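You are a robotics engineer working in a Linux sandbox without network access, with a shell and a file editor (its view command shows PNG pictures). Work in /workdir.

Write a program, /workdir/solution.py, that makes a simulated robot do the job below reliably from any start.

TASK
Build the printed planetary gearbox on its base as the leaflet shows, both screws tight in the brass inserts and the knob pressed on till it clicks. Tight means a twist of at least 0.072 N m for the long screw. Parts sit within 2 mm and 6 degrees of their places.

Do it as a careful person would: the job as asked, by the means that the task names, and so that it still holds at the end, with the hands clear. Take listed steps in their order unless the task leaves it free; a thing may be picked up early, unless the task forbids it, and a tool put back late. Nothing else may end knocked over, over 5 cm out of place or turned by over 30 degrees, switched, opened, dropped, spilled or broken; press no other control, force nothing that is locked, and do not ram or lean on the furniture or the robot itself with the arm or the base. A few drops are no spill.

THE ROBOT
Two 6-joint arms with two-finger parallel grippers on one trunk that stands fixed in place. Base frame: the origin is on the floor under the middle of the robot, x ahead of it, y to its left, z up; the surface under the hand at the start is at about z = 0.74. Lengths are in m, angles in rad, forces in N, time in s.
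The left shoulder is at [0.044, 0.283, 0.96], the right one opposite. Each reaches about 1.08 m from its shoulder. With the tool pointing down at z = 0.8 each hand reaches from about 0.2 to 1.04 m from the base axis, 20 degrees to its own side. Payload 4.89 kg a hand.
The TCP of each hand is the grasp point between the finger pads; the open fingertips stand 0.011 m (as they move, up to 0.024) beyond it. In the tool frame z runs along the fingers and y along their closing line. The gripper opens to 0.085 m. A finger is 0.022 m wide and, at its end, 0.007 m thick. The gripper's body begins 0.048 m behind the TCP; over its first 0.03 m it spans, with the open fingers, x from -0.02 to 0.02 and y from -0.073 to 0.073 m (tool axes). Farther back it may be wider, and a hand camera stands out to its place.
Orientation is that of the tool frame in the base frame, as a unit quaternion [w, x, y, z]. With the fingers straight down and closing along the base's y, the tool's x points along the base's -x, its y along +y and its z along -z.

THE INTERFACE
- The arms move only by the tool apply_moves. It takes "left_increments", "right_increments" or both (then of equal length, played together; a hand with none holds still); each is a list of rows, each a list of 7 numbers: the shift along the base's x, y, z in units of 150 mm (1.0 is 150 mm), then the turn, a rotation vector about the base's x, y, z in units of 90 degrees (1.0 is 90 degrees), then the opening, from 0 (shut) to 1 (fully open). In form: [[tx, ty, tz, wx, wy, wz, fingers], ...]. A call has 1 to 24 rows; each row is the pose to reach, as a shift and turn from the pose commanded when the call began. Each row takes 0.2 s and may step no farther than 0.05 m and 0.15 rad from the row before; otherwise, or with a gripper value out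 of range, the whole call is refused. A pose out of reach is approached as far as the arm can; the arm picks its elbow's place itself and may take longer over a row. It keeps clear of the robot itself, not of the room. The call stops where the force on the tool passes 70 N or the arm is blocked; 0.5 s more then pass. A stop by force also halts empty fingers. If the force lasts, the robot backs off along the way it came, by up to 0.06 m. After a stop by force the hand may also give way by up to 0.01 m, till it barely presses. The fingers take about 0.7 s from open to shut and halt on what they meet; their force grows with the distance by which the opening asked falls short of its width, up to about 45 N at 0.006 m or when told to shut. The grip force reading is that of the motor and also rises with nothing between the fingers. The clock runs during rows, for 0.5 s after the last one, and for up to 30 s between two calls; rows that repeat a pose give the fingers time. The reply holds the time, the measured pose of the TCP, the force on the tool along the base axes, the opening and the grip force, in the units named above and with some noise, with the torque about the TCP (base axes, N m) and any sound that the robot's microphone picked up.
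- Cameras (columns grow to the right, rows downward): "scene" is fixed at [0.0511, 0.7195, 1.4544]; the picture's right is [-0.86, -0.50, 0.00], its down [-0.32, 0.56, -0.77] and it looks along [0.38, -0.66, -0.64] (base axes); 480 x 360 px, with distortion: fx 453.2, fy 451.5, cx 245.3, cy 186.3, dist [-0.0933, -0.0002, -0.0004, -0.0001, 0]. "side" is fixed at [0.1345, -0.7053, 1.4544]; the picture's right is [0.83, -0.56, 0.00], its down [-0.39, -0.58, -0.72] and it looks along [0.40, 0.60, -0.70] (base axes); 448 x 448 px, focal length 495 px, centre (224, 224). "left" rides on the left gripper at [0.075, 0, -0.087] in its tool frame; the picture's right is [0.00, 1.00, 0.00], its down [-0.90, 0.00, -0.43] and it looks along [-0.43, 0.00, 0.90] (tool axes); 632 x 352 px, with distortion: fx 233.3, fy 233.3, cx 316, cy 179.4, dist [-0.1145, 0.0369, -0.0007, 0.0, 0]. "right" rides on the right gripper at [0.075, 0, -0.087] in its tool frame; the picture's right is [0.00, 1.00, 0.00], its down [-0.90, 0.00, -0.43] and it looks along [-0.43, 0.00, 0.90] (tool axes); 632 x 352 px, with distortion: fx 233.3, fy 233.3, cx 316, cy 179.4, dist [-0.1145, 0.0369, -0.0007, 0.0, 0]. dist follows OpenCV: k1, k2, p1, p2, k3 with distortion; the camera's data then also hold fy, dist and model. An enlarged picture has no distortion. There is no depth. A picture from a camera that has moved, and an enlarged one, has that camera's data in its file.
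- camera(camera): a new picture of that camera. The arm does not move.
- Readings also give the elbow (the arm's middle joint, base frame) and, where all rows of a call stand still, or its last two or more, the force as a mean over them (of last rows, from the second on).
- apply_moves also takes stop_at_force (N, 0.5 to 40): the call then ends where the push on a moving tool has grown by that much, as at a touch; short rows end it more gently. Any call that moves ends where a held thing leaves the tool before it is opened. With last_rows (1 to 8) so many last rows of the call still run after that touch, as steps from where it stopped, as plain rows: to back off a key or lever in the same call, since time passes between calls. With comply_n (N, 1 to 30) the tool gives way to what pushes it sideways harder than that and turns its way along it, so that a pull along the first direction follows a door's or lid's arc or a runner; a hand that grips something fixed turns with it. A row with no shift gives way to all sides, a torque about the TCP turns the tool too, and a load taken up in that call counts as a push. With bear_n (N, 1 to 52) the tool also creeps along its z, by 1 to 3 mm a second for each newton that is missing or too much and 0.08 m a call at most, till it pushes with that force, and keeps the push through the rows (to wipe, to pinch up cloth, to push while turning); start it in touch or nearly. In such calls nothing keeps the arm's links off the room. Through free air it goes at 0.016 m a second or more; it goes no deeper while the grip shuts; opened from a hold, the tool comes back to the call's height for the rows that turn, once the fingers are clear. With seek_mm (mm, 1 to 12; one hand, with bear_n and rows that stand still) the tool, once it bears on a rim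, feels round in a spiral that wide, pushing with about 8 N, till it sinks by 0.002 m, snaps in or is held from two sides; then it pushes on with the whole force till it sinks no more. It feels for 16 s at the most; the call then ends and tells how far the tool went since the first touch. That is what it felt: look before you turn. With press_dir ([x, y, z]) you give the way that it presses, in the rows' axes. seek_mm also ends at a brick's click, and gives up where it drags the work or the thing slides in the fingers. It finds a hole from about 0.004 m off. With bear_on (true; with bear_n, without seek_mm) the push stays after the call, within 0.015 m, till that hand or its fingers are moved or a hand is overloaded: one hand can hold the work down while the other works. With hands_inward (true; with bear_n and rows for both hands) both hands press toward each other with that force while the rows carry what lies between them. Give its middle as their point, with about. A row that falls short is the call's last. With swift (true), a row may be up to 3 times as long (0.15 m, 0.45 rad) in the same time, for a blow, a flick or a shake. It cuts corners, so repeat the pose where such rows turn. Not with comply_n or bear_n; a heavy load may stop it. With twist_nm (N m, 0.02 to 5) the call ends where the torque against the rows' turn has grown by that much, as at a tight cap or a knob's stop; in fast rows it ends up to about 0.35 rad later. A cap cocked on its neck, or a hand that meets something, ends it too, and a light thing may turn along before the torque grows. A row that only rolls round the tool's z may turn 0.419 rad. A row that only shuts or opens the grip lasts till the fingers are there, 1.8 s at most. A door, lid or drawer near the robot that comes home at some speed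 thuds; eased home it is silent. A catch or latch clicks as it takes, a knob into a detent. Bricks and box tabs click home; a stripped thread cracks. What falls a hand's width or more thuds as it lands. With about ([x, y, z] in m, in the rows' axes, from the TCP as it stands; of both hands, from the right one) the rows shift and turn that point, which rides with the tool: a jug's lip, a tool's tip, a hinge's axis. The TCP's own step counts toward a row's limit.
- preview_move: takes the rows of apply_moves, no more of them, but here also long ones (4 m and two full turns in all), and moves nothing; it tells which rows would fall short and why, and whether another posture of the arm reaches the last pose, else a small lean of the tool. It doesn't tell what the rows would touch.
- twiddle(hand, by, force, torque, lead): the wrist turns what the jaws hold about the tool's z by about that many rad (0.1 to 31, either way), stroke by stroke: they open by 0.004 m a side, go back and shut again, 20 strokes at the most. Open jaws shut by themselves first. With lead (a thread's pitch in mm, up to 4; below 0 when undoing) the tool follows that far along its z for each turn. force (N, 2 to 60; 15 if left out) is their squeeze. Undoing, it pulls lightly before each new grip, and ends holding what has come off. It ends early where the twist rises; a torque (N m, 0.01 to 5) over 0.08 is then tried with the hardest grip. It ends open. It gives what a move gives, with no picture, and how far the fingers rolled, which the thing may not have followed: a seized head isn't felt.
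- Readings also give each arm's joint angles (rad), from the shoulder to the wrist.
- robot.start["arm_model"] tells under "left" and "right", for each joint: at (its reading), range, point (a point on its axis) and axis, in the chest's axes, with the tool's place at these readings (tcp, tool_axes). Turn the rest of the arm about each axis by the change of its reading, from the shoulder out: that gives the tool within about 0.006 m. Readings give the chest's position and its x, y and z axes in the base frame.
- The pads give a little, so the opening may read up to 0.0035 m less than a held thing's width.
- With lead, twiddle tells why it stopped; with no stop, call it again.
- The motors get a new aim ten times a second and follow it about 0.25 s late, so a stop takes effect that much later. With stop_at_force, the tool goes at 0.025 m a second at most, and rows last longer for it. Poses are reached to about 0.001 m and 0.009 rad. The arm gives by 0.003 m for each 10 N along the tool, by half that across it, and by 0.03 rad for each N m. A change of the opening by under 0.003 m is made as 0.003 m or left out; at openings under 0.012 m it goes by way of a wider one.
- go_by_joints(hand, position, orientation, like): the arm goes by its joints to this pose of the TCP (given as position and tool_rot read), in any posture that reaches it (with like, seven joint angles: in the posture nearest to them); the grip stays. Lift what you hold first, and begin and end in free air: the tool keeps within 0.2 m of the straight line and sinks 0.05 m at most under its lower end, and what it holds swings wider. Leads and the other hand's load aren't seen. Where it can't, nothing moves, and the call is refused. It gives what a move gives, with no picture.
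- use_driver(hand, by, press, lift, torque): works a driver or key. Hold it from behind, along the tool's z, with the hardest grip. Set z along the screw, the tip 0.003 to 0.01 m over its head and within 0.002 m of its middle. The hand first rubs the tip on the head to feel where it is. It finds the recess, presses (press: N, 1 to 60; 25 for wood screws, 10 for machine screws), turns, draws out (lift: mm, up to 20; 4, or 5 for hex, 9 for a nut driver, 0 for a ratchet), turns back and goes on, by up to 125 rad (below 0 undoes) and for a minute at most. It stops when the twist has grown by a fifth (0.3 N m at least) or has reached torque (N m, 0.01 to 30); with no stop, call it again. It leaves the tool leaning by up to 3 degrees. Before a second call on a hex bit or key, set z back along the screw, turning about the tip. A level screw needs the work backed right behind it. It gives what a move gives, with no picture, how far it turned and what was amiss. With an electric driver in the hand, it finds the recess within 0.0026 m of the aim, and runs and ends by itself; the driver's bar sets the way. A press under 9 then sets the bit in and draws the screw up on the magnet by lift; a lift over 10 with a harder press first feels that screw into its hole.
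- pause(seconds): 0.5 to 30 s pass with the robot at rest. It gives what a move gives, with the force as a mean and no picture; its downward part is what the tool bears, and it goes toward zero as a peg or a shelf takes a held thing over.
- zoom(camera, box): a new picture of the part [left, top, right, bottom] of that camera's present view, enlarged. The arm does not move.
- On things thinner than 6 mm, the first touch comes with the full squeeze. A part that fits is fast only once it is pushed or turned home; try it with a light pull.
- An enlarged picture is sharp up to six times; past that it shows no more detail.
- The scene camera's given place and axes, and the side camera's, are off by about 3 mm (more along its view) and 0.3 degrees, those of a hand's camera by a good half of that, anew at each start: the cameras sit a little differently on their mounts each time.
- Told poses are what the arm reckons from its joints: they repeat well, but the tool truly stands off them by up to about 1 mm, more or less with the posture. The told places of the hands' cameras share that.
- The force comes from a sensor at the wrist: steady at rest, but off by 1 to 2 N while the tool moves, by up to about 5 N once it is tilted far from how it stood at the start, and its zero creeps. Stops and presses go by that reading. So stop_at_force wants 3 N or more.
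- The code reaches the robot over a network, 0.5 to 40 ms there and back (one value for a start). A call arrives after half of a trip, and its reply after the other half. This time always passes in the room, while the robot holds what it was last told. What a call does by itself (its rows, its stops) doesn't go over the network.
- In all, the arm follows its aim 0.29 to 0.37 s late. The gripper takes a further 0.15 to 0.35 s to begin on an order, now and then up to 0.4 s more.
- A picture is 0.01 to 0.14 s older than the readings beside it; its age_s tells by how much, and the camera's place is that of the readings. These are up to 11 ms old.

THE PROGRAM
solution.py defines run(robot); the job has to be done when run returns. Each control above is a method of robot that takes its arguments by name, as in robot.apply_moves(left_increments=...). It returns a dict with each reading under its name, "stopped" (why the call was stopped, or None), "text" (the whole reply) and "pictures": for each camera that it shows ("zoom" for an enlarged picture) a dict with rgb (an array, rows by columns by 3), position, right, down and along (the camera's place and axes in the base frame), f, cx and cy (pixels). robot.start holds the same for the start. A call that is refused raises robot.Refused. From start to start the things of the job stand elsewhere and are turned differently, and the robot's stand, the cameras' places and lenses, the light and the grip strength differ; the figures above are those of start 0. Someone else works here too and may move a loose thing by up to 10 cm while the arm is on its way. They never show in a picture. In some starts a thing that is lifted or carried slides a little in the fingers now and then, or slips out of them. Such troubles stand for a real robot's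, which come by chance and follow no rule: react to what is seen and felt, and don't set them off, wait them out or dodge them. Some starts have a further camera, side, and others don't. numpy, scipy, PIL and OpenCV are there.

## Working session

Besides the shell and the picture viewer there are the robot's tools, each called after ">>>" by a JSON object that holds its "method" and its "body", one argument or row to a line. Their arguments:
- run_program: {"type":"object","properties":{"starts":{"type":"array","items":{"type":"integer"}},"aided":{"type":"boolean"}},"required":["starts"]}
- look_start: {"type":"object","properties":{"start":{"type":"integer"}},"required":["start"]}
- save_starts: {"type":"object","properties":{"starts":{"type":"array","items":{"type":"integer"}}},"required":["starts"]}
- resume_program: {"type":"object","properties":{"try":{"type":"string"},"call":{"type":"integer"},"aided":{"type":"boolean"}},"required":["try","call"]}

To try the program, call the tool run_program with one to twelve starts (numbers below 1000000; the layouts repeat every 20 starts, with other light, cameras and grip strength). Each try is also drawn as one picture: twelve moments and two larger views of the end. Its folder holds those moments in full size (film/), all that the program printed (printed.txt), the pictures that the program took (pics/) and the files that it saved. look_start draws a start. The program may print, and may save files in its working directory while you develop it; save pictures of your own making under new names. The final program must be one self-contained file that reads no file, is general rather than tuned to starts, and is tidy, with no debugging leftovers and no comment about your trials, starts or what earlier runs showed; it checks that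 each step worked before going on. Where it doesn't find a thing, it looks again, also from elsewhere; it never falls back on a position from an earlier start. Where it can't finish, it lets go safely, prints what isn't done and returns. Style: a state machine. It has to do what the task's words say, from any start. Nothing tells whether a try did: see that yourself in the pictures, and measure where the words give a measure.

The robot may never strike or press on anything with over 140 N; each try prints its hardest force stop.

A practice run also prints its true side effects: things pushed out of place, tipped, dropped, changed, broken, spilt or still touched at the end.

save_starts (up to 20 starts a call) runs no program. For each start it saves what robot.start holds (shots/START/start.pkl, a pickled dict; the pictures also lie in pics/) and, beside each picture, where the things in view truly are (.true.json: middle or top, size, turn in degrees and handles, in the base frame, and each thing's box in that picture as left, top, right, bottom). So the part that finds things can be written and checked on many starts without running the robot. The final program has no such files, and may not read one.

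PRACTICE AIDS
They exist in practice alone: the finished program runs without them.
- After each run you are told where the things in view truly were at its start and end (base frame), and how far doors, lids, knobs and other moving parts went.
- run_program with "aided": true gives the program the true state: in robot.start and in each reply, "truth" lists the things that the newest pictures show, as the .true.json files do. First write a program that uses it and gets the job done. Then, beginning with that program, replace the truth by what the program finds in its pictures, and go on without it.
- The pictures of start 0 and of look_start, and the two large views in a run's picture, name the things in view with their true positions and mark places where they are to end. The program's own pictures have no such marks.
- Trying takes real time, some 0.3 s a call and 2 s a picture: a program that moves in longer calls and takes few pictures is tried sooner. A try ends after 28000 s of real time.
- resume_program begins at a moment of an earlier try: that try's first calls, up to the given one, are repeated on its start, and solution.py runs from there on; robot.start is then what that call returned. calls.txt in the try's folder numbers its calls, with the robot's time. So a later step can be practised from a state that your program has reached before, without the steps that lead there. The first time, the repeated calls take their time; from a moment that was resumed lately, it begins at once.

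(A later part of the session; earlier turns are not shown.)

```bash
cd /workdir && cat src/d_view.py src/e_survey.py
```

```text
# ---------------------------------------------------------------- measuring in pictures

WOBBLE = 0.15 * MM
CHANCE = 0.25   # the share of edges that agree with a picture by chance


def sample(image, pixels):
    """The image at these places, NaN outside it."""
    flat = pixels.reshape(-1, 2).astype(np.float32)
    padded = np.vstack([flat, np.zeros((-len(flat) % 512, 2), np.float32)]).reshape(-1, 512, 2)
    values = cv2.remap(image, padded, None, cv2.INTER_LINEAR, borderValue=(np.nan,) * 4)
    return values.reshape(-1, *image.shape[2:])[:len(flat)].reshape(pixels.shape[:-1] + image.shape[2:])


def contrast(inside, outside, look, level):
    difference = (inside - outside) / (level[..., None] + 15)
    plain = np.sqrt((difference ** 2).mean(-1))
    return np.nan_to_num(np.where(look.any(-1), (difference * look).sum(-1), plain))


def camera_pose(picture):
    axes = np.column_stack([picture["right"], picture["down"], picture["along"]])
    return pose(picture["position"], Rotation.from_matrix(axes).as_matrix())


class View:
    """An enlarged picture with the place of its camera and the blinds: shapes that block the sight."""

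    def __init__(self, picture, mount, blinds=()):
        self.told = camera_pose(picture)
        self.told_focal = picture["f"]
        self.centre = np.array([picture["cx"], picture["cy"]]) - 0.5
        self.rgb = np.asarray(picture["rgb"])
        self.blinds = list(blinds)
        self.softened = {}
        self.correct(mount)

    def correct(self, mount):
        """Applies the camera's true seat on the hand: shift, turn and change of focal length."""
        self.camera = self.told @ pose(mount[:3], turn(mount[3:6]))
        self.eye = self.camera[:3, 3]
        self.focal = self.told_focal * (1 + mount[6])

    def image(self, blur=0.8):
        blur = max(round(blur * 2) / 2, 0.8)
        if blur not in self.softened:
            self.softened = {blur: cv2.GaussianBlur(self.rgb.astype(np.float32), (0, 0), blur)}
        return self.softened[blur]

    def edginess(self):
        tones = np.log(self.image() + 12)
        slopes = [cv2.Sobel(tones, -1, *order, scale=0.25) for order in ((1, 0), (0, 1))]
        return np.hypot(*slopes).max(-1)

    def project(self, points):
        local = (points - self.eye) @ self.camera[:3, :3]
        return local[..., :2] / np.maximum(local[..., 2:], 0.01) * self.focal + self.centre

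    def scale(self, point):
        """Pixels to the metre at a point."""
        return self.focal / max((point - self.eye) @ self.camera[:3, 2], 0.01)

    def shows(self, points, margin=3):
        pixels = self.project(points)
        inside = ((pixels > margin) & (pixels < np.array(self.rgb.shape[1::-1]) - margin)).all(-1)
        for shape, place in self.blinds:
            back = inverse(place)
            inside &= ~shape.hides(carry(back, points), carry(back, self.eye))
        return inside

    def edges(self, shape, place):
        """The shape's edges in sight: own points, outward directions in the picture, looks."""
        rows = shape.edges(carry(inverse(place), self.eye))
        rows = rows[self.shows(carry(place, rows[:, :3]))]
        pixels, along, out = (self.project(carry(place, rows[:, :3] + 1e-4 * step))
                              for step in (0, rows[:, 3:6], rows[:, 6:9]))
        normals = unit(along - pixels)[:, ::-1] * (1, -1)
        normals *= np.sign(((out - pixels) * normals).sum(1) + 1e-12)[:, None]
        return rows[:, :3], normals, rows[:, 9:]

    def match(self, shape, place, reach, wobble=0):
        """Looks for each edge within reach (pixels): own points, normals, pixels, weights."""
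        points, normals, looks = self.edges(shape, place)
        if len(points) == 0:
            return points, normals, normals, np.zeros(0)
        pixels = self.project(carry(place, points)) + wobble
        steps = np.arange(-np.ceil(reach) - 1.5, np.ceil(reach) + 1.6, 0.5)
        profile = sample(self.image(), pixels[:, None] + normals[:, None] * steps[:, None])
        level = np.nan_to_num(profile).mean((1, 2))[:, None]
        strength = contrast(profile[:, :-4], profile[:, 4:], looks[:, None], level)
        before, peak, after, steps = strength[:, :-2], strength[:, 1:-1], strength[:, 2:], steps[3:-3]
        merit = np.sqrt(np.maximum(peak, 0)) * ((peak >= before) & (peak > after))
        merit *= np.exp(-(steps / reach) ** 2 / 2)
        best = np.arange(len(points)), merit.argmax(1)
        before, peak, after = before[best], peak[best], after[best]
        offset = steps[best[1]] + (before - after) / np.minimum(4 * (before - 2 * peak + after), -1e-6)
        weights = np.clip((peak - 0.025) / 0.05, 0, 1) * (merit[best] > 0)
        return points, normals, pixels + normals * np.clip(offset, -reach, reach)[:, None], weights


def scan(shape, views, places, offsets, step):
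    """How well the edges show for each of the places, shifted by each of the offsets."""
    scores = np.full((len(views), len(places), len(offsets)), np.nan)
    for i, view in enumerate(views):
        gap = max(0.7 * step * view.scale(places[0][:3, 3]), 1.0)
        image = view.image(0.6 * gap)
        for j, place in enumerate(places):
            points, normals, looks = view.edges(shape, place)
            if len(points) < 12:
                continue
            pixels = view.project(carry(place, points) + offsets[:, None])
            inside, outside = sample(image, pixels - gap * normals), sample(image, pixels + gap * normals)
            strength = contrast(inside, outside, looks, (inside + outside).mean(-1) / 2)
            scores[i, j] = np.tanh(strength / 0.2).mean(1)
    return np.nansum(scores, 0) / np.maximum(np.isfinite(scores).sum(0), 1)


def grid(reach, step):
    line = np.arange(-round(reach / step), round(reach / step) + 1) * step
    return np.array([(x, y, 0) for x in line for y in line if np.hypot(x, y) <= reach + step / 2])


def best_of(shape, views, places, offsets, step, count=1):
    """The best shift for each of the best places."""
    scores = scan(shape, views, places, offsets, step)
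    return [pose(offsets[scores[j].argmax()]) @ places[j] for j in np.argsort(-scores.max(1))[:count]]


class Fit(NamedTuple):
    """A pose, with the share and the number of edges by which the pictures bear it out."""
    place: np.ndarray
    share: float = 0.0
    count: int = 0

    @property
    def evidence(self):
        return (self.share - CHANCE) * self.count

    def beats(self, other, margin=0.06):
        return self.evidence > other.evidence + margin * other.count


def best_fit(fits):
    return max(fits, key=lambda found: found.evidence)


def fit(shape, views, place, doubt, reach=1.5 * MM, pivot=(0, 0, 0), axes=np.eye(3)):
    """Moves the shape onto its edges.

    doubt says how far (three shifts of the pivot, three turns, in the axes) it may lie from the given pose.
    Each picture may be shifted a little too, as the camera's place is not told exactly.
    """
    prior, scales = place, np.array([view.scale(place[:3, 3]) for view in views])
    stiffness = np.diag(1 / np.r_[np.maximum(doubt, 1e-6), np.repeat(WOBBLE * scales, 2)] ** 2)
    stiffness[:6, :6] = np.kron(np.eye(2), axes) @ stiffness[:6, :6] @ np.kron(np.eye(2), axes.T)
    wobbles = np.zeros((len(views), 2))
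    for fraction in (1, 0.6, 0.35, 0.2, 0.1, 0):
        reaches = np.maximum(fraction * reach * scales, 1.8)
        matches = [view.match(shape, place, r, wobble) for view, r, wobble in zip(views, reaches, wobbles)]
        for _ in range(3):
            centre, agree = carry(place, pivot), []
            away = np.r_[centre - carry(prior, pivot), turn_vector(place @ inverse(prior)), wobbles.ravel()]
            normal, pull = stiffness.copy(), stiffness @ away
            for i, (view, (points, normals, pixels, weights)) in enumerate(zip(views, matches)):
                world = carry(place, points)
                seen = view.project(world)
                errors = ((seen + wobbles[i] - pixels) * normals).sum(1)
                slopes = ((view.project(world + np.eye(3)[:, None] * 1e-5) - seen) * normals).sum(2).T / 1e-5
                slopes = np.hstack([slopes, np.cross(world - centre, slopes), np.kron(np.eye(len(views))[i], normals)])
                agree.append(weights * (np.abs(errors) < np.clip(0.15 * MM * scales[i], 0.6, 1.5)))
                weights = weights / (1 + (errors / (0.3 * reaches[i])) ** 2) ** 2
                normal += slopes.T @ (slopes * weights[:, None])
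                pull += slopes.T @ (errors * weights)
            change = -np.linalg.solve(normal, pull)
            place = pose(centre + change[:3], turn(change[3:6])) @ pose(-centre) @ place
            wobbles += change[6:].reshape(-1, 2)
    agree = np.concatenate(agree)
    count = max(len(agree), 20)
    return Fit(place, agree.sum() / count, count)


def doubts(level=0.0, height=0.0, tilt=0.0, yaw=0.0):
    return np.array([level * MM, level * MM, height * MM, tilt, tilt, yaw])


def locate(kind, views, place, doubt, reach=6 * MM, shape=None):
    """Fits a thing at a pose, or at the place within reach of it that clearly suits the pictures better."""
    shape = shape or kind.shape
    span = min(kind.period / 2, 2 * doubt[5])
    places = [place @ spin(angle) for angle in np.linspace(-span, span, 1 + 2 * int(span / 0.07))]
    step = max(reach / 8, 0.6 * MM)
    there, *others = (fit(shape, views, start, doubt, 1.5 * step, kind.middle)
                      for start in [place, *best_of(shape, views, places, grid(reach, step), step, 2)])
    return best_fit(others) if best_fit(others).beats(there, 0.03) else there


def fit_held(kind, views, tool, grasp):
    """Fits a thing in the fingers. Returns the fit and whether it has clearly slid or turned from the grasp.

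    One camera cannot tell how far away a thin thing is, so such a thing is taken to slide only downward.
    """
    axes, held, is_thin = tool[:3, :3], tool @ grasp, kind.width < 10 * MM
    grip, yaw = tool @ pose(carry(grasp, kind.middle)), 0.015 if kind is DRIVER else 0.05 * (kind.period > 0)

    def refit(start, across, along, turning):
        doubt = np.array([across * MM, 0.5 * MM, along * MM, 0.012, turning, yaw])
        return fit(kind.shape, views, start, doubt, MM + kind.height / 70, kind.middle, axes)

    def loosely(starts):
        return best_fit(refit(start, 0.4 if is_thin else 1.5, 2, 0.04) for start in starts)

    firm = refit(held, 0.4, 0.4, 0.015 if kind.stands else 0.004)
    slides = np.outer(np.arange(-12, 17) * MM, unit(UP @ axes * (-1, 0, -1)) @ axes.T)
    moved = loosely([held, *(pose(slides[i]) @ held for i in (10, 14)), *best_of(kind.shape, views, [held], slides, MM)])
    if max(firm.share, moved.share) < 1.2 * kind.sure:
        angles = np.arange(-25, 26) * min(MM / kind.size, 0.025)
        places = [grip @ lean(angle) @ inverse(grip) @ held for angle in angles]
        if not is_thin:
            slides = np.array([(x, 0, z) for x in range(-7, 8) for z in range(-8, 15)]) * MM @ axes.T
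        turned = loosely(best_of(kind.shape, views, places, slides, MM, 4))
        moved = turned if turned.beats(moved, 0.1) else moved
    return (moved, True) if moved.beats(firm, 0.1) else (firm, False)


def rest_poses(kind, tilt, ground, point, pivot):
    """The poses in which a thing may lie, tilted so (degrees) on a ground (mm), with its pivot over a point."""
    step = np.clip(6 * MM / kind.size, 0.06, 0.35)
    headings = np.arange(0, 2 * np.pi, step) if tilt % 180 else [0]
    spins = np.arange(0, kind.period - 1e-6, 0.5 if tilt % 180 else min(step, 0.15)) if kind.period else [0]
    if tilt == 90 and kind.period == np.pi / 2:
        spins = [0]
    places = [shift(*point[:2]) @ spin(heading) @ lean(np.radians(tilt)) @ spin(angle) @ pose(-pivot)
              for heading in headings for angle in spins]
    return [shift(z=TABLE + ground * MM - carry(place, kind.hull)[:, 2].min()) @ place for place in places]


def rummage(kind, views, point, grounds):
    """Finds a thing that lies near a point in whatever way, on one of the grounds (mm over the table)."""
    centre, fits, doubt = UP * kind.height / 2, [], doubts(5, 3, 0.2, 0.2)
    reach = np.clip(0.35 * kind.size, 12 * MM, 22 * MM)
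    for tilt, ground in {*kind.rests, *itertools.product((0, *kind.falls), grounds)}:
        places = rest_poses(kind, tilt, ground, point, centre)
        for start in best_of(kind.shape, views, places, grid(reach, reach / 7), reach / 7, 2):
            start = best_of(kind.shape, views, [start], grid(4 * MM, MM), MM)[0]
            fits.append(fit(kind.shape, views, start, doubt, 3 * MM, centre))
    return fit(kind.shape, views, best_fit(fits).place, doubt, 1.5 * MM, centre)


def to_tooth(kind, views, place):
    """A gear's pose, turned so that its x axis runs through a tooth."""
    angle = np.radians(np.arange(0, 360, 0.5))
    ridges = []
    for view, (radius, drop) in itertools.product(views, ((6.5, 0), (7, 0.05), (7.5, 0.2), (8, 0.5))):
        circle = np.column_stack([radius * np.cos(angle), radius * np.sin(angle), 0 * angle + kind.teeth - drop])
        points = carry(place, circle * MM)
        light = np.log(sample(view.image(), view.project(points))[:, :2].mean(1) + 8)
        light[~view.shows(points)] = np.nan
        ridge = np.tanh((light - np.maximum(np.roll(light, 9), np.roll(light, -9))) / 0.2)
        ridges.append(np.maximum(np.nan_to_num(ridge), 0).reshape(12, 60))
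    ridge = np.vstack(ridges).mean(0)
    phase = np.angle((np.maximum(ridge - ridge.mean(), 0) * np.exp(12j * angle[:60])).sum()) / 12
    return place @ spin(phase)


def calibrate(views, shape, place):
    """Finds the camera's true seat on the hand from views of the gearbox. Returns it with the gearbox's pose."""
    spread = np.r_[np.repeat([1.5, 2, 3, 10, 50], [3, 3, 1, 2, 1]) * MM, np.full(3 * len(views), WOBBLE)]

    def unpack(values):
        for view in views:
            view.correct(values[:7])
        return shift(*values[7:9]) @ place @ spin(values[9])

    def errors(values):
        base, rows = unpack(values), [0.5 * values / spread]
        for view, wobble, (points, normals, pixels, weights) in zip(views, values[10:].reshape(-1, 3), matches):
            rows.append(((view.project(carry(base, points) + wobble) - pixels) * normals).sum(1) * weights)
        return np.concatenate(rows)

    values = np.zeros(len(spread))
    for _ in range(2):
        base = unpack(values)
        matches = [view.match(shape, locate(BASE, [view], base, doubts(5, 5, 0.01, 0.03), shape=shape).place, 1.8)
                   for view in views]
        values = least_squares(errors, values, loss="soft_l1", f_scale=0.5, x_scale=1e-3).x
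    return values[:7], unpack(values)


# ---------------------------------------------------------------- finding things on the table

# Ranges of brightness, red against green and blue against green, as logarithms against the table's.
COLOURS = {
    "table": ((-1.2, 0.7), (-0.10, 0.09), (-0.12, 0.09)),
    "yellow": ((-0.8, 1), (0.1, 0.5), (-2, -0.42)),
    "wood": ((-0.3, 1.2), (0.15, 0.6), (-0.6, -0.05)),
    "orange": ((-1, 1), (0.5, 1.2), (-1.2, -0.2)),
    "red": ((-1.5, 1), (0.5, 2), (-0.18, 0.35)),
    "teal": ((-1.2, 1), (-1.2, -0.17), (0, 0.35)),
    "blue": ((-1.2, 1), (-1.2, -0.05), (0.45, 2)),
    "grey": ((-0.7, 0.6), (0.03, 0.33), (0.06, 0.35)),
    "pale": ((-0.4, 1.5), (0.06, 0.3), (0, 0.3)),
    "dim": ((-4, -0.15), (-0.1, 0.45), (-0.15, 0.5)),
    "black": ((-4, -0.6), (-0.15, 0.45), (-0.05, 0.5)),
}
AREA = np.array([[0.10, -0.70], [0.90, 0.65]])


def area_points(cell, height):
    x, y = np.meshgrid(*(np.arange(low, high, cell) for low, high in AREA.T), indexing="ij")
    return np.dstack([x, y, np.full_like(x, height)])


def ring_kernel(inner, outer, cell):
    line = np.arange(-int(outer / cell), int(outer / cell) + 1) * cell
    radius = np.hypot(*np.meshgrid(line, line))
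    kernel = ((radius >= inner) & (radius <= outer)).astype(np.float32)
    return kernel / kernel.sum()


class Survey:
    """A set of pictures of the table from above."""

    CELL = 1.5 * MM

    def __init__(self, views):
        self.views = views
        bare = area_points(0.01, TABLE)[15:45, 40:100]
        pixels = np.vstack([sample(view.image(), view.project(bare)).reshape(-1, 3) for view in views])
        table = np.nanmedian(pixels, axis=0)
        self.colours = []
        for view in views:
            red, green, blue = np.log((view.image() + 4) / (table + 4)).transpose(2, 0, 1)
            tones = np.dstack([(red + green + blue) / 3, red - green, blue - green])
            masks = {name: cv2.inRange(tones, *np.array(ranges, float).T) > 0
                     for name, ranges in COLOURS.items()}
            self.colours.append(dict(masks, light=tones[..., 0].copy(), all=np.ones(red.shape, bool)))

    def colour(self, index, name, pixels):
        return sample(self.colours[index][name].astype(np.float32), pixels)

    def nearest(self, point, count=3):
        views = [view for view in self.views if view.shows(point[None], 12)[0]]
        return sorted(views, key=lambda view: np.linalg.norm(view.eye - point))[:count]

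    def peaks(self, maps, points, count, least, spacing):
        """The strongest places of maps over the table, one map for each picture. Two must show a place."""
        strength = np.sort(maps, axis=0)[-2:].mean(0)
        peaks, least = [], max(least, 0.3 * strength.max())
        while len(peaks) < count and strength.max() > least:
            row, column = np.unravel_index(strength.argmax(), strength.shape)
            peaks.append((points[row, column], strength.max()))
            cv2.circle(strength, (int(column), int(row)), int(spacing / self.CELL), 0, -1)
        return peaks

    def spots(self, kind, count):
        """The places that look most like the kind's mark."""
        height, rings = kind.mark[:2]
        points = area_points(self.CELL, TABLE + height * MM)
        marks = []
        for index, view in enumerate(self.views):
            pixels, mark = view.project(points), 0
            for name, inner, outer, weight in rings:
                seen = self.colour(index, name, pixels)
                kernel = ring_kernel(inner * MM, outer * MM, self.CELL)
                mark = mark + weight * cv2.filter2D(np.nan_to_num(seen), -1, kernel)
            marks.append(np.where(np.isnan(seen), 0, mark))
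        return self.peaks(marks, points, count, 0.12, max(12 * MM, kind.width / 2))

    def changes(self, earlier, kind, known, count):
        """The places that show edges which the earlier survey lacks, away from the places known to differ."""
        points = area_points(self.CELL, TABLE + 6 * MM)
        maps = []
        for views in zip(self.views, earlier.views):
            new, old = (sample(view.edginess(), view.project(points)) for view in views)
            gain = np.nan_to_num(new - 1.3 * cv2.dilate(np.nan_to_num(old, nan=9), np.ones((3, 3))))
            gain = np.clip(gain, 0, 0.25) * ~known(points)
            maps.append(cv2.GaussianBlur(gain, (0, 0), max(kind.size / 4, 6 * MM) / self.CELL))
        return self.peaks(maps, points, count, 0.002, max(15 * MM, kind.size / 2))

    def measure(self, kind, poses, reach=4.5 * MM):
        """Fits a thing near the one of these poses that suits the pictures best, resting as its kind does."""
        views = self.nearest(carry(poses[0], UP * kind.height))
        if not views:
            return Fit(poses[0])
        doubt = doubts(5, 1, 0.2 if tilt_of(poses[0]) > 0.1 else 0, 0.2 if kind.period else 0)
        starts = best_of(kind.shape, views, poses, grid(reach, 1.5 * MM), 1.5 * MM, 2)
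        found = best_fit(fit(kind.shape, views, start, doubt, 2.5 * MM, kind.middle) for start in starts)
        lowest = carry(found.place, kind.hull)[:, 2].min()
        drop = min((TABLE + ground * MM - lowest for _, ground in kind.rests), key=abs)
        return found._replace(place=shift(z=drop) @ found.place)

    def find(self, kind, count=1):
        """The likeliest poses of things of a kind as they are laid out, the best first."""
        pivot = np.r_[kind.mark[2], 0] * MM if len(kind.mark) > 2 else kind.middle
        candidates = []
        for spot, mark in self.spots(kind, count + (11 if kind is BASE else 4)):
            fits = []
            for tilt, ground in kind.rests:
                if not (tilt and fits[0].share > 0.45):
                    fits.append(self.measure(kind, rest_poses(kind, tilt, ground, spot, pivot)))
            found = max(fits, key=lambda found: found.share)
            candidates.append((found.place, found.share + 0.4 * min(mark, 1)))
        kept = []
        for place, merit in sorted(candidates, key=lambda candidate: -candidate[1]):
            if merit > 0.25 and all(apart(place, other) > 12 * MM for other in kept):
                kept.append(place)
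        return kept[:count]
```

```bash
cd /workdir && cat src/f_hand.py src/g_room.py src/h_steps.py
```

```text
# ---------------------------------------------------------------- the hands

DOWN = pose(rotation=np.diag([-1.0, 1.0, -1.0]))
FULL_WIDTH = 0.085
UPPER_ARM, FOREARM = 0.425, 0.392
GIVE = 0.3 * MM   # for each newton along the tool


class Trouble(Exception):
    """Something did not go as planned."""


def tip_length(width):
    """How far the fingertips stand beyond the TCP at this opening."""
    return np.sqrt(0.0575 ** 2 - (width / 2 - 0.0055) ** 2) - 0.033


def pointing_down(position, yaw=0.0):
    return pose(position) @ spin(yaw) @ DOWN


def finger_shape(width):
    """The fingers as they block the camera's sight, in the tool's frame."""
    half, tip = width / 2 / MM, tip_length(width) / MM
    shape = Shape()
    for side in (-1, 1):
        shape.box(11.5, 4.2, tip - 38, tip + 0.5, (0, side * (half + 3.5)))
        shape.box(9, 4, tip - 38, tip - 5, (0, side * (half + 10)))
        shape.box(18, 16, tip - 70, tip - 37, (0, side * (half + 14)))
    return shape


def hand_points(width):
    """Points on the hand's surface in the tool's frame, each with the relative margin it needs."""
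    half, tip = width / 2, tip_length(width)
    rows = [(x, half + y, tip, 1) for x in np.linspace(-0.011, 0.011, 6) for y in (0, 0.0035, 0.007)]
    rows += [(x, half + 0.013, tip - 0.006, 1) for x in np.linspace(-0.008, 0.008, 5)]
    rows += [(x, half + y, tip - 0.02, 1) for x in (-0.011, 0, 0.011) for y in (0, 0.007, 0.014)]
    rows += [(x, half + y, tip - 0.04, 1.5) for x in (-0.016, 0, 0.016) for y in (0, 0.012, 0.025)]
    rows += [(x, y, -0.048, 2) for x in (-0.02, 0, 0.02) for y in (0.01, 0.035)]
    rows += [(x, 0.07, -0.07 + 0.45 * width, 2) for x in (-0.013, 0.013)]
    rows += [(x, y, -0.074, 2) for x in (-0.062, -0.04, 0.065, 0.085) for y in (0.005, 0.023)]
    rows += [(0.102, y, -0.088, 2) for y in (0.005, 0.023)]
    rows += [(0.04 * np.cos(a), 0.04 * np.sin(a), z, 2) for a in (0.3, 1.1, 2.0, 2.8) for z in (-0.095, -0.19)]
    rows = np.array(rows)
    return np.vstack([rows, rows * (1, -1, 1, 1)])


class Hand:
    """One arm with its gripper and its camera."""

    def __init__(self, robot, name):
        self.robot, self.name = robot, name
        self.side = 1 if name == "left" else -1
        self.load = None         # the thing that is held
        self.grasp = None        # its pose in the tool's frame, as last measured
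        self.first_grasp = None  # the same when it was gripped or had last moved in the fingers
        self.load_width = 0.0
        self.heard = ""
        self.read(robot.start)
        self.aim, self.opening = self.tool, FULL_WIDTH
        self.shoulder = np.add(robot.start["chest position"], robot.start["arm_model"][name]["point"][0])
        self.lens = robot.start["pictures"][name]
        self.seat = inverse(self.tool) @ camera_pose(self.lens)
        self.mount = np.zeros(7)

    @property
    def held(self):
        return self.tool @ self.grasp

    def read(self, reply):
        w, x, y, z = reply[self.name + "_tool_rot"]
        self.tool = pose(reply[self.name + "_position"], Rotation.from_quat([x, y, z, w]).as_matrix())
        self.width = reply[self.name + "_width"]
        self.force = np.array(reply.get(self.name + "_mean force", reply[self.name + "_force"]))
        self.heard += str(reply.get("heard") or "")
        if self.load and self.width < max(self.load_width - 4 * MM, self.opening + 1.5 * MM):
            self.load.place, self.load.lost = self.held, True
            self.load, self.aim = None, self.tool
            raise Trouble("it slipped out of the fingers")

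    def take(self, thing):
        """Notes that the fingers have closed on a thing, which centres it between them."""
        self.load, self.load_width = thing, self.width
        grasp = inverse(self.tool) @ thing.place
        self.grasp = self.first_grasp = shift(y=-carry(grasp, thing.kind.middle)[1]) @ grasp

    def heading(self, tool):
        """The tool's yaw, counted so that it runs through the wrist's range without a jump."""
        middle = -0.5 * self.side
        return middle + wrap(yaw_of(tool @ DOWN) - middle)

    def joints(self, tool):
        """For a tool pose: the direction across the arm's plane, the first wrist joint, and its place in the plane."""
        centre = carry(tool, -0.242 * UP)
        x, y, _ = centre - self.shoulder
        pan = np.arctan2(y, x) + self.side * np.arcsin(min(0.134 / np.hypot(x, y), 1))
        across = np.array([-np.sin(pan), np.cos(pan), 0])
        wrist = centre - 0.1 * unit(np.cross(tool[:3, 2], across))
        return across, wrist, (wrist - self.shoulder) @ np.cross(across, UP), wrist[2] - self.shoulder[2]

    def reaches(self, tool):
        """Whether the arm gets to a pose, clear of the trunk and of the other arm in its parking place."""
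        across, _, out, up = self.joints(tool)
        roll = np.arccos(np.clip(-tool[:3, 0] @ unit(np.cross(tool[:3, 2], across)), -1, 1))
        x, y, _ = carry(tool, [(0, 0, 0), (0, 0, -0.242)]).T
        return (0.155 < np.hypot(out, up) < 0.805 and out > 0.06 and abs(tool[:3, 2] @ across) < 0.85 and roll < 2.7
                and x.min() > 0.19 and (-self.side * y < 0.21 + np.maximum(x - 0.3, 0)).all())

    def arm_points(self, tool):
        """Points under the wrist's housings and the forearm for a tool pose, with their relative margins."""
        across, wrist, out, up = self.joints(tool)
        ahead, distance = np.cross(across, UP), np.hypot(out, up)
        cosine = (UPPER_ARM ** 2 + distance ** 2 - FOREARM ** 2) / (2 * UPPER_ARM * distance)
        slope = np.arctan2(up, out) + np.arccos(np.clip(cosine, -1, 1))
        elbow = self.shoulder + UPPER_ARM * (np.cos(slope) * ahead + np.sin(slope) * UP)
        end, centre = wrist + self.side * 0.13 * across, carry(tool, -0.242 * UP)
        points = [np.linspace(a, b, 1 + int(np.linalg.norm(b - a) / 0.03)) + radius * (s * aside - np.sqrt(1 - s * s) * UP)
                  for a, b, aside, radius in ((end + 0.04 * ahead, (end + elbow) / 2, across, 0.068),
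                                              (wrist, end + self.side * 0.04 * across, ahead, 0.055),
                                              (wrist, centre, across, 0.05))
                  for s in (-0.6, 0, 0.6)]
        return np.pad(np.vstack(points), ((0, 0), (0, 1)), constant_values=2)

    def body_points(self, tool, width):
        """Points on the hand and under the arm for a tool pose, with their relative margins."""
        rows = hand_points(width)
        return np.vstack([np.column_stack([carry(tool, rows[:, :3]), rows[:, 3]]), self.arm_points(tool)])

    def line(self, start, goal, step=0.04):
        """Poses from one tool pose to another, at most a step apart."""
        yaws = np.array([self.heading(start), self.heading(goal)])
        leans = np.array([swing(-start[:3, 2]), swing(-goal[:3, 2])])
        places = np.array([start[:3, 3], goal[:3, 3]])
        angle = abs(yaws[1] - yaws[0]) + np.linalg.norm(leans[1] - leans[0])
        count = max(1, int(np.ceil(max(np.linalg.norm(places[1] - places[0]) / step, angle / 0.135))))
        return [pose(mix @ places, turn(mix @ leans)) @ spin(mix @ yaws) @ DOWN
                for mix in np.linspace((1, 0), (0, 1), count + 1)[1:]]

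    def play(self, poses, **options):
        """Moves the tool through the poses. Returns whether it got through without being stopped."""
        while poses:
            batch = poses[:24]
            rows = [[*((p[:3, 3] - self.aim[:3, 3]) / 0.15), *(turn_vector(p @ inverse(self.aim)) / (np.pi / 2)),
                     self.opening / FULL_WIDTH] for p in batch]
            reply = self.robot.apply_moves(**{self.name + "_increments": np.array(rows).tolist()}, **options)
            self.read(reply)
            if not reply["stopped"]:
                self.aim, poses = batch[-1], poses[24:]
                continue
            nearest = int(np.argmin([np.linalg.norm(p - self.tool) for p in batch]))
            if "held thing" in reply["stopped"]:
                # Fingers that only stood on something have left it; a true loss shows in their width.
                self.aim, poses = self.tool, poses[nearest:]
                self.read(self.robot.pause(seconds=0.5))
            else:
                self.aim = shift(z=(self.tool - batch[nearest])[2, 3]) @ batch[nearest]
                return False
        return True

    def go(self, *goals, step=0.04, **options):
        """Moves along straight lines through the goals and comes to rest. Returns whether it got there."""
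        poses = [self.aim]
        for goal in goals:
            poses += self.line(poses[-1], goal, step)
        arrived = self.play(poses[1:] + poses[-1:] * 2, **options)
        error = self.tool - self.aim
        if np.linalg.norm(self.force) < 2.5 and (np.linalg.norm(error[:3, 3]) > 1.5 * MM
                                                 or np.linalg.norm(error[:3, :3]) > 0.025):
            self.aim = self.tool
        return arrived and np.linalg.norm(error[:3, 3]) < 12 * MM

    def rise(self, height, step=0.02):
        return self.go(shift(z=height) @ self.aim, step=step)

    def bear(self, force, rows=8, **options):
        """Lets the tool creep down until it pushes with the force."""
        self.play([self.aim] * rows, bear_n=force, press_dir=[0, 0, -1], **options)
        self.aim = shift(z=-GIVE * max(self.force[2], 0)) @ self.tool

    def set_fingers(self, width):
        self.opening = min(width, FULL_WIDTH)
        self.play([self.aim] * 3)

    def settle(self, goal, point, tolerance, tries=6):
        """Nudges the tool until a point of its frame stands, seen from above, where the goal has it."""
        wanted = carry(goal, point)
        for attempt in range(tries):
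            error = wanted - carry(self.tool, point)
            if np.hypot(*error[:2]) < tolerance * (1 + attempt / 6) or error[2] < -1.8 * MM:
                return
            aim = pose(0.7 * error) @ self.aim
            self.play([shift(z=2 * MM) @ aim, aim, aim, aim])

    def look(self, points, margin, blinds=()):
        """An enlarged picture of one or more points, with a margin around them."""
        lens, size = self.lens, np.array(self.lens["rgb"].shape[1::-1])
        local = carry(inverse(self.tool @ self.seat), np.atleast_2d(points))
        low, high = ((local[:, :2] - margin) / local[:, 2:]).min(0), ((local[:, :2] + margin) / local[:, 2:]).max(0)
        half = size / np.clip((size / (high - low)).min() / lens["f"], 1.3, 6) / 2
        ray = (low + high) / 2
        focal = lens["f"] * (1 + np.dot(lens.get("dist", (0, 0))[:2], (ray @ ray, (ray @ ray) ** 2)))
        middle = np.clip(ray * focal + (lens["cx"], lens["cy"]), half, size - half)
        picture = self.robot.zoom(camera=self.name, box=[*(middle - half).tolist(), *(middle + half).tolist()])
        return View(picture["pictures"]["zoom"], self.mount, [(finger_shape(self.width), self.tool), *blinds])

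    def look_past(self, points, margin):
        """An enlarged picture of something beyond the thing that is held."""
        return self.look(points, margin, [(self.load.kind.shape, self.held)] if self.load else [])

    def measure_grasp(self):
        """Measures how the held thing sits in the fingers; it may have slid or turned in them."""
        kind, hull = self.load.kind, self.load.kind.hull
        ends = [hull[hull[:, 2] > 0.2], hull[hull[:, 2] < 0.125]] if kind is DRIVER else [hull]
        views = [self.look(carry(self.held, points), 9 * MM) for points in ends]
        found, has_moved = fit_held(kind, views, self.tool, self.first_grasp)
        if found.share < 0.75 * kind.sure:
            raise Trouble("it is not clear how it sits in the fingers")
        self.grasp = inverse(self.tool) @ found.place
        if has_moved:
            self.first_grasp = self.grasp


# ---------------------------------------------------------------- keeping clear

class Thing:
    def __init__(self, kind, place):
        self.kind, self.place = kind, place
        self.lost = False   # whether it has to be looked for

    @property
    def middle(self):
        return carry(self.place, self.kind.middle)

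    @property
    def centre(self):
        return carry(self.place, UP * self.kind.height / 2)

    @property
    def top(self):
        return carry(self.place, UP * self.kind.height)

    @property
    def hull(self):
        return carry(self.place, self.kind.hull)

    @property
    def blind(self):
        return self.kind.shape, self.place


MAP_CELL = 1 * MM
MAP_POINTS = area_points(MAP_CELL, TABLE)


def map_cells(points):
    cells = np.round((points[..., :2] - AREA[0]) / MAP_CELL).astype(int)
    return tuple(np.moveaxis(np.clip(cells, 0, np.array(MAP_POINTS.shape[:2]) - 1), -1, 0))


def height_map(things):
    """How high the things stand over each cell of the table; 0 where there is none."""
    heights = np.zeros(MAP_POINTS.shape[:2], np.float32)
    for thing in things:
        for hull in thing.kind.shape.hulls():
            points = carry(thing.place, hull)
            cells = np.round((points[:, :2] - AREA[0]) / MAP_CELL).astype(np.int32)
            low = np.maximum(cells.min(0), 0)
            patch = heights[low[0]:max(cells[:, 0].max() + 1, 0), low[1]:max(cells[:, 1].max() + 1, 0)]
            if patch.size:
                solid = np.zeros(patch.shape, np.float32)
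                cv2.fillConvexPoly(solid, cv2.convexHull((cells - low)[:, ::-1].copy()), points[:, 2].max())
                np.maximum(patch, solid, out=patch)
    return heights


class Room:
    """Where a survey shows the bare table, and cautious heights for whatever it shows beside the known things."""

    def __init__(self, survey, things):
        bare = np.zeros(MAP_POINTS.shape[:2], np.uint8)
        for index, view in enumerate(survey.views):
            bare |= np.nan_to_num(survey.colour(index, "table", view.project(MAP_POINTS))) > 0.5
        bare = cv2.morphologyEx(bare, cv2.MORPH_OPEN, np.ones((5, 5)))
        _, labels, stats, _ = cv2.connectedComponentsWithStats(bare)
        self.bare = (labels == 1 + stats[1:, cv2.CC_STAT_AREA].argmax()).astype(np.uint8)
        top = np.vstack(cv2.findContours(self.bare, cv2.RETR_EXTERNAL, cv2.CHAIN_APPROX_SIMPLE)[0])[:, 0]
        table = np.zeros_like(bare)
        cv2.fillConvexPoly(table, cv2.convexHull(np.vstack([top, top + (0, len(bare))]).astype(np.int32)), 1)
        known = cv2.dilate(height_map(things), np.ones((13, 13))) > 0
        inside = cv2.distanceTransform(table & (1 - bare) & ~known, cv2.DIST_L2, 3) * MAP_CELL
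        self.guessed = np.where(inside > 2 * MM, TABLE + np.minimum(3 * inside, 0.26), 0).astype(np.float32)


class Relief:
    """The heights over the table at one moment."""

    RADII = np.repeat([0, 1, 2, 3, 4.5, 6, 8, 10], 10) * MM
    STENCIL = RADII[:, None] * np.array([(np.cos(a), np.sin(a)) for a in np.arange(80) * 0.64])

    def __init__(self, room, things):
        self.bare, self.known = room.bare, height_map(things)
        self.heights = np.maximum(self.known, room.guessed)

    def gap(self, rows, heights):
        """How far (to 12 mm) the points could shift sideways without touching; below 0 if they touch."""
        margin = rows[:, 3:]
        ground = np.maximum(heights[map_cells(rows[:, None, :2] + self.STENCIL * margin[..., None])], TABLE)
        hits = ground > rows[:, 2:3] - (margin - 1) * 6 * MM
        if hits[:, 0].any():
            return -hits[:, 0].sum() * MM
        return self.RADII[hits.any(0)].min() if hits.any() else 12 * MM

    def allows(self, hand, tool):
        """Whether the arm gets to a pose without touching the table or a known thing. It would not feel that."""
        return hand.reaches(tool) and self.gap(hand.arm_points(tool), self.known) > 5 * MM

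    def cramp(self, hand, tool, width):
        """The cost of the little room that a hand has at a pose."""
        gap = self.gap(hand.body_points(tool, width), self.heights)
        return 12 * MM / gap if gap > 0 else 25 - gap / MM

    def is_clear(self, hand, tool):
        """Whether the hand, with what it holds, is well clear of everything at a pose."""
        rows = hand.body_points(tool, max(hand.width, hand.opening))
        if hand.load:
            held = carry(tool @ hand.grasp, hand.load.kind.hull)
            rows = np.vstack([rows, np.pad(held, ((0, 0), (0, 1)), constant_values=3)])
        return self.gap(rows, self.heights) >= 8 * MM

    def clear_above(self, hand, tool):
        """The pose, raised until the hand is well clear there."""
        while tool[2, 3] < 1.15 and not self.is_clear(hand, tool):
            tool = shift(z=0.01) @ tool
        return tool

    def free_spots(self, near, count):
        """Points on the bare table, far from everything on it and close to the given one."""
        room = cv2.distanceTransform(self.bare & (self.heights < TABLE), cv2.DIST_L2, 3) * MAP_CELL
        merit = np.minimum(room, 0.07) - 0.1 * np.linalg.norm(MAP_POINTS[..., :2] - near, axis=-1)
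        for _ in range(count):
            row, column = np.unravel_index(merit.argmax(), merit.shape)
            cv2.circle(merit, (int(column), int(row)), int(0.07 / MAP_CELL), -1, -1)
            yield MAP_POINTS[row, column]

    def grounds(self, point, reach):
        """The heights (mm over the table) on which a thing near a point is likeliest to lie."""
        around = np.maximum(self.known[map_cells(point + grid(reach, 4 * MM))], TABLE)
        levels, counts = np.unique(np.round((around - TABLE) / MM), return_counts=True)
        return [level for level in levels[np.argsort(-counts)[:2]] if level < 110] or [0]


# ---------------------------------------------------------------- the leaflet

class Step:
    """One part to build in. Heights are in mm.

    seat: how high its lower end stands over the table when it is home
    entry: how far above its seat it may first touch
    slack: how far above its seat it is in far enough to be let go
    spot: where it stands on the base, or the number of a carrier's pin
    twist: how far (rad) it may be turned to and fro to make it go in
    press: the force (N) that pushes it home
    """

    def __init__(self, name, kind, seat, entry, slack, spot=(0, 0), twist=0.0, press=0.0):
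        self.name, self.kind, self.spot, self.twist, self.press = name, kind, spot, twist, press
        self.seat, self.entry, self.slack = seat * MM, entry * MM, slack * MM


def planets(stage, seat):
    return [Step(f"planet {pin + 1} of stage {stage}", PLANET, seat, 11, 6, pin) for pin in range(3)]


STEPS = [
    Step("the bearing in the base", BEARING, 26, 4, 2.9, press=15),
    Step("the output carrier", OUTPUT_CARRIER, 17, 16, 5),
    *planets(1, 41),
    *(Step(f"dowel {n + 1}", DOWEL, 10, 20, 11, spot) for n, spot in enumerate(DOWEL_HOLES)),
    Step("the lower ring", RING, 30, 58, 5, twist=0.02),
    Step("the middle carrier", MIDDLE_CARRIER, 41, 12, 6, twist=0.25),
    *planets(2, 62),
    Step("the upper ring", RING, 54, 34, 5, twist=0.02),
    Step("the sun gear", SUN, 62, 12, 6, twist=0.25),
    Step("the cover", COVER, 78, 26, 2, twist=0.02),
    Step("the bearing in the cover", BEARING, 82, 22, 2.9, press=15),
    *(Step(f"screw {n + 1}", SCREW, 29, 57, 20, spot) for n, spot in enumerate(INSERTS)),
    Step("the screws tightened and the driver back in its block", DRIVER, 0, 64, 10),
    Step("the knob", KNOB, 93, 11, 6, press=38),
]
```

```bash
cd /workdir && cat src/i_bench.py
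```

```text
# ---------------------------------------------------------------- the workbench

SURVEY_STATIONS = [(x, y) for x, way in ((0.575, 1), (0.335, -1)) for y in (-0.48, -0.25, 0.0, 0.2)[::way]]
CARRIERS = (OUTPUT_CARRIER, MIDDLE_CARRIER)


class Bench:
    """What is known about the table, how it is found out, and the ways of the hands over it."""

    def __init__(self, robot):
        self.robot = robot
        self.left, self.right = Hand(robot, "left"), Hand(robot, "right")
        self.hand = self.left
        self.base = self.room = self.first_survey = None
        self.fixtures = {}   # the rack, the board and the driver's block
        self.loose = []      # the driver, and the parts that wait to be built in
        self.built = []      # parts that are home

    def things(self):
        return [self.base, *self.fixtures.values(), *self.loose, *self.built]

    def last(self, *kinds):
        return next(thing for thing in reversed(self.built) if thing.kind in kinds)

    def heights(self, without=None):
        away = (without, self.right.load, self.left.load)
        return self.room.heights([thing for thing in self.things() if thing not in away])

    # ------------------------------------------------------------ getting about

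    def is_clear(self, heights, hand, tool):
        rows = hand.body(tool, max(hand.width, hand.opening))
        if hand.load:
            held = carry(tool @ hand.grasp, hand.load.kind.hull)
            rows = np.vstack([rows, np.column_stack([held, np.full(len(held), 3)])])
        return self.room.clearance(heights, rows) >= 8 * MM

    def travel(self, hand, goal):
        """Takes a hand up, across and down to a pose, as low as is clear of everything."""
        heights, lowest, ways = self.heights(), max(hand.aim[2, 3], goal[2, 3]), []
        for level in [lowest, *np.arange(lowest + 0.02, 1.2, 0.02)]:
            ends = [shift(z=level - end[2, 3]) @ end for end in (hand.aim, goal)]
            line = hand.line(*ends, 0.02)
            if all(self.is_clear(heights, hand, tool) for tool in [ends[0], *line]):
                ways.append(ends)
                if all(map(hand.reaches, line)):
                    ways = [ends]
                    break
        if not hand.go(*(ways[0] if ways else ends), goal, step=0.025 if hand.load else 0.04):
            raise Trouble("the hand did not get to its place")

    def clear_above(self, hand, tool):
        """The pose, raised until the hand is well clear there."""
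        heights = self.heights()
        while tool[2, 3] < 1.15 and not self.is_clear(heights, hand, tool):
            tool = shift(z=0.01) @ tool
        return tool

    def look_at(self, point, yaw, span, back=0.075, blinds=()):
        """A picture of a point from above, with the tool that far back from it if the arm gets there."""
        hand, height = self.hand, max(point[2] + 0.085, 0.86)
        tools = [self.clear_above(hand, pointing_down((*point[:2], height), yaw) @ shift(x, y))
                 for x, y in ((-back, 0), (-0.04, 0.05), (-0.04, -0.05), (0, 0.06), (0, -0.06), (0.04, 0))]
        tools += [self.clear_above(hand, pointing_down((point[0] + x, point[1], height + 0.04))) for x in (0.08, 0.13)]
        costs = [(not hand.reaches(tool), tool[2, 3] + 0.05 * (i > 0) + 0.002 * i) for i, tool in enumerate(tools)]
        self.travel(hand, tools[costs.index(min(costs))])
        return hand.look(point, span, blinds)

    def park(self, hand):
        raised = shift(z=max(1.13 - hand.aim[2, 3], 0)) @ hand.aim
        hand.go(raised, pointing_down((0.35, 0.68 * hand.side, 1.15)))

    def use(self, hand):
        if hand is not self.hand:
            self.park(self.hand)
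            self.hand = hand

    # ------------------------------------------------------------ learning the table

    def take_survey(self, aside=0.0):
        self.use(self.right)
        hand, views = self.right, []
        hand.opening = FULL_WIDTH
        hand.rise(1.12 - hand.aim[2, 3], 0.04)
        for x, y in np.add(SURVEY_STATIONS, (0.4 * aside, -aside)):
            hand.go(pointing_down((x, y, 1.12)))
            views.append(hand.look(np.array([x + 0.006, y, TABLE]), 0.43))
        return Survey(views)

    def find_fixtures(self, survey):
        """Notes where the rack, the driver's block and the board are. What stands on them goes with them."""
        guesses = {RACK: survey.find(RACK)}
        guesses[BLOCK] = [shift(*place[:2, 3], TABLE) @ spin(angle)
                          for place in survey.find(DRIVER) for angle in np.arange(0, np.pi, 0.06)]
        guesses[BOARD] = [shift(*place[:2, 3], TABLE) @ spin(angle) @ shift(62 * MM, side * 28 * MM)
                          for place in survey.find(BEARING) for angle in np.arange(0, 2 * np.pi, 0.05)
                          for side in (-1, 1)]
        for kind, poses in guesses.items():
            known = self.fixtures.get(kind)
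            stays = survey.measure(kind, [known.place])[1] if known else -1
            place, share = survey.measure(kind, poses, 3 * MM) if poses else (None, -1)
            if share > stays + 0.1 and known is None:
                self.fixtures[kind] = Thing(kind, place)
            elif share > stays + 0.1 and apart(place, known.place) > 4 * MM:
                for thing in self.loose:
                    if kind.shape.hides(thing.centre[None] + UP * 0.3, thing.centre - UP * 0.3):
                        thing.place = place @ inverse(known.place) @ thing.place
                known.place = place

    def find_parts(self, survey):
        for kind in (BEARING, *CARRIERS, PLANET, RING, SUN, COVER, KNOB, DRIVER):
            count = sum(step.kind is kind for step in STEPS)
            self.loose += [Thing(kind, place) for place in survey.find(kind, count)]
        self.loose += [Thing(kind, self.fixtures[RACK].place @ shift(x * MM, 0, 6 * MM))
                       for kind, x in zip((DOWEL, DOWEL, SCREW, SCREW), RACK_SLOTS)]

    def calibrate(self, hand):
        """Finds out how a hand's camera truly sits, from views of the bare base."""
        self.use(hand)
        top, views = self.base.top, []
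        for yaw, back, height in ((0, -0.075, 0.13), (0, 0.02, 0.09), (0.7, 0, 0.18), (1.4, -0.06, 0.1), (-1, 0, 0.1)):
            self.travel(hand, self.clear_above(hand, pointing_down(top + UP * height, -hand.side * yaw) @ shift(back)))
            views.append(hand.look(top, 0.1))
        mount, place = calibrate(views, BASE.shape, shift(z=TABLE - self.base.place[2, 3]) @ self.base.place)
        if fit(BASE.shape, views, place, doubts(0.1, 0.1))[1] < 0.5:
            raise Trouble("the base is not where it was")
        hand.mount, self.base.place = mount, place

    def inspect(self, kind, point):
        """Looks closely for a thing that lies near a point. Returns its pose and the share of edges that agree."""
        over = pointing_down((point[0] + 0.075, point[1], 0.9))
        self.use(self.right if self.right.reaches(over) or point[1] < 0 else self.left)
        self.hand.opening = FULL_WIDTH
        heights = self.heights()
        around = heights[self.room.cells(point + grid(kind.size / 2, 4 * MM))]
        levels, counts = np.unique(np.round((np.maximum(around, TABLE) - TABLE) / MM), return_counts=True)
        grounds = [level for level in levels[np.argsort(-counts)[:2]] if level < 110] or [0]
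        target = np.r_[point[:2], TABLE + grounds[0] * MM + kind.width / 2]
        views = [self.look_at(target, yaw * self.hand.side, 1.3 * kind.size + 0.05, back)
                 for yaw, back in ((0, 0.075), (-0.6, 0.0), (0.9, 0.01))]
        return rummage(kind, views, target, grounds)

    def hunt(self, part, aside):
        """Finds a part that is not where it was known to be. Returns whether that worked."""
        kind, found = part.kind, []
        others = [thing for thing in self.things() if thing.kind is kind and thing is not part]

        def is_new(point):
            return all(np.linalg.norm(point[:2] - thing.centre[:2]) > kind.width / 2 + 2 * MM
                       or abs(point[2] - thing.centre[2]) > max(kind.height, 20 * MM) for thing in others)

        def try_at(point):
            place, share = self.inspect(kind, point)
            if share > kind.sure and is_new(carry(place, UP * kind.height / 2)):
                found.append((share, place))
                return share > 0.62
            return False

        def is_known(points):
            return cv2.dilate(self.room.heights([self.base], known_only=True)[self.room.cells(points)],
                              np.ones((9, 9))) > 0

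        last_seen = part.centre
        self.loose.remove(part)
        try:
            if try_at(last_seen):
                survey = None
            else:
                survey = self.take_survey(aside)
                self.find_fixtures(survey)
                points = [point for point, _ in survey.changes(self.first_survey, kind, is_known, 6)] * (aside == 0)
                if kind.mark:
                    points = [carry(place, UP * kind.height / 2) for place in survey.find(kind, 8)][:3] + points
                points = [point for point in points if is_new(point)]
                any(map(try_at, points + [self.base.top]))
        finally:
            self.loose.append(part)
        if found:
            part.place, part.lost = max(found, key=lambda result: result[0])[1], False
        if survey:
            self.room = Room(survey, self.things())
        return bool(found)

    # ------------------------------------------------------------ the gearbox

    def stack_shape(self):
        """The base with those of its parts that cannot turn or shift on it."""
        shape, back = BASE.shape, inverse(self.base.place)
        for thing in self.built:
            offset = carry(back, thing.place[:3, 3])
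            if thing.kind in (BEARING, RING, COVER):
                shape = shape.plus(thing.kind.shape, offset * UP)
            elif thing.kind in CARRIERS:
                shape = shape.plus(Shape().cylinder(23, 16, 35), offset * UP)
        return shape

    def stack_top(self):
        return max((thing.top for thing in (self.base, *self.built) if thing.kind in (BASE, RING, COVER)),
                   key=lambda point: point[2])

    def move_stack(self, place):
        change = place @ inverse(self.base.place)
        for thing in (self.base, *self.built):
            thing.place = change @ thing.place

    def measure_stack(self, hand):
        """Looks at the gearbox and brings its pose up to date. Returns the picture."""
        view = hand.look_past(self.stack_top(), 0.1)
        place, share = locate(BASE, [view], self.base.place, doubts(3, 0.1, 0, 0.02), shape=self.stack_shape())
        if share < BASE.sure:
            self.base.lost = True
            raise Trouble("the gearbox is not where it was")
        self.move_stack(place)
        return view

    def find_stack(self):
        """Looks for the gearbox from high up, all round where it was."""
        hand, shape, views = self.hand, self.stack_shape(), []
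        for y in (-0.04, 0.04):
            self.travel(hand, self.clear_above(hand, shift(0.12, y, 0.17) @ pointing_down(self.stack_top())))
            views.append(hand.look(self.stack_top(), 0.36))
        places = [self.base.place @ spin(angle) for angle in np.arange(-1.5, 1.6, 0.1)]
        starts = best_of(shape, views, places, grid(0.12, 4 * MM), 4 * MM, 3)
        place, share = max((locate(BASE, views, start, doubts(5, 0.1, 0, 0.08), shape=shape) for start in starts),
                           key=lambda result: result[1])
        if share < BASE.sure:
            raise Trouble("the gearbox is not to be seen")
        self.move_stack(place)
        self.base.lost = False
```

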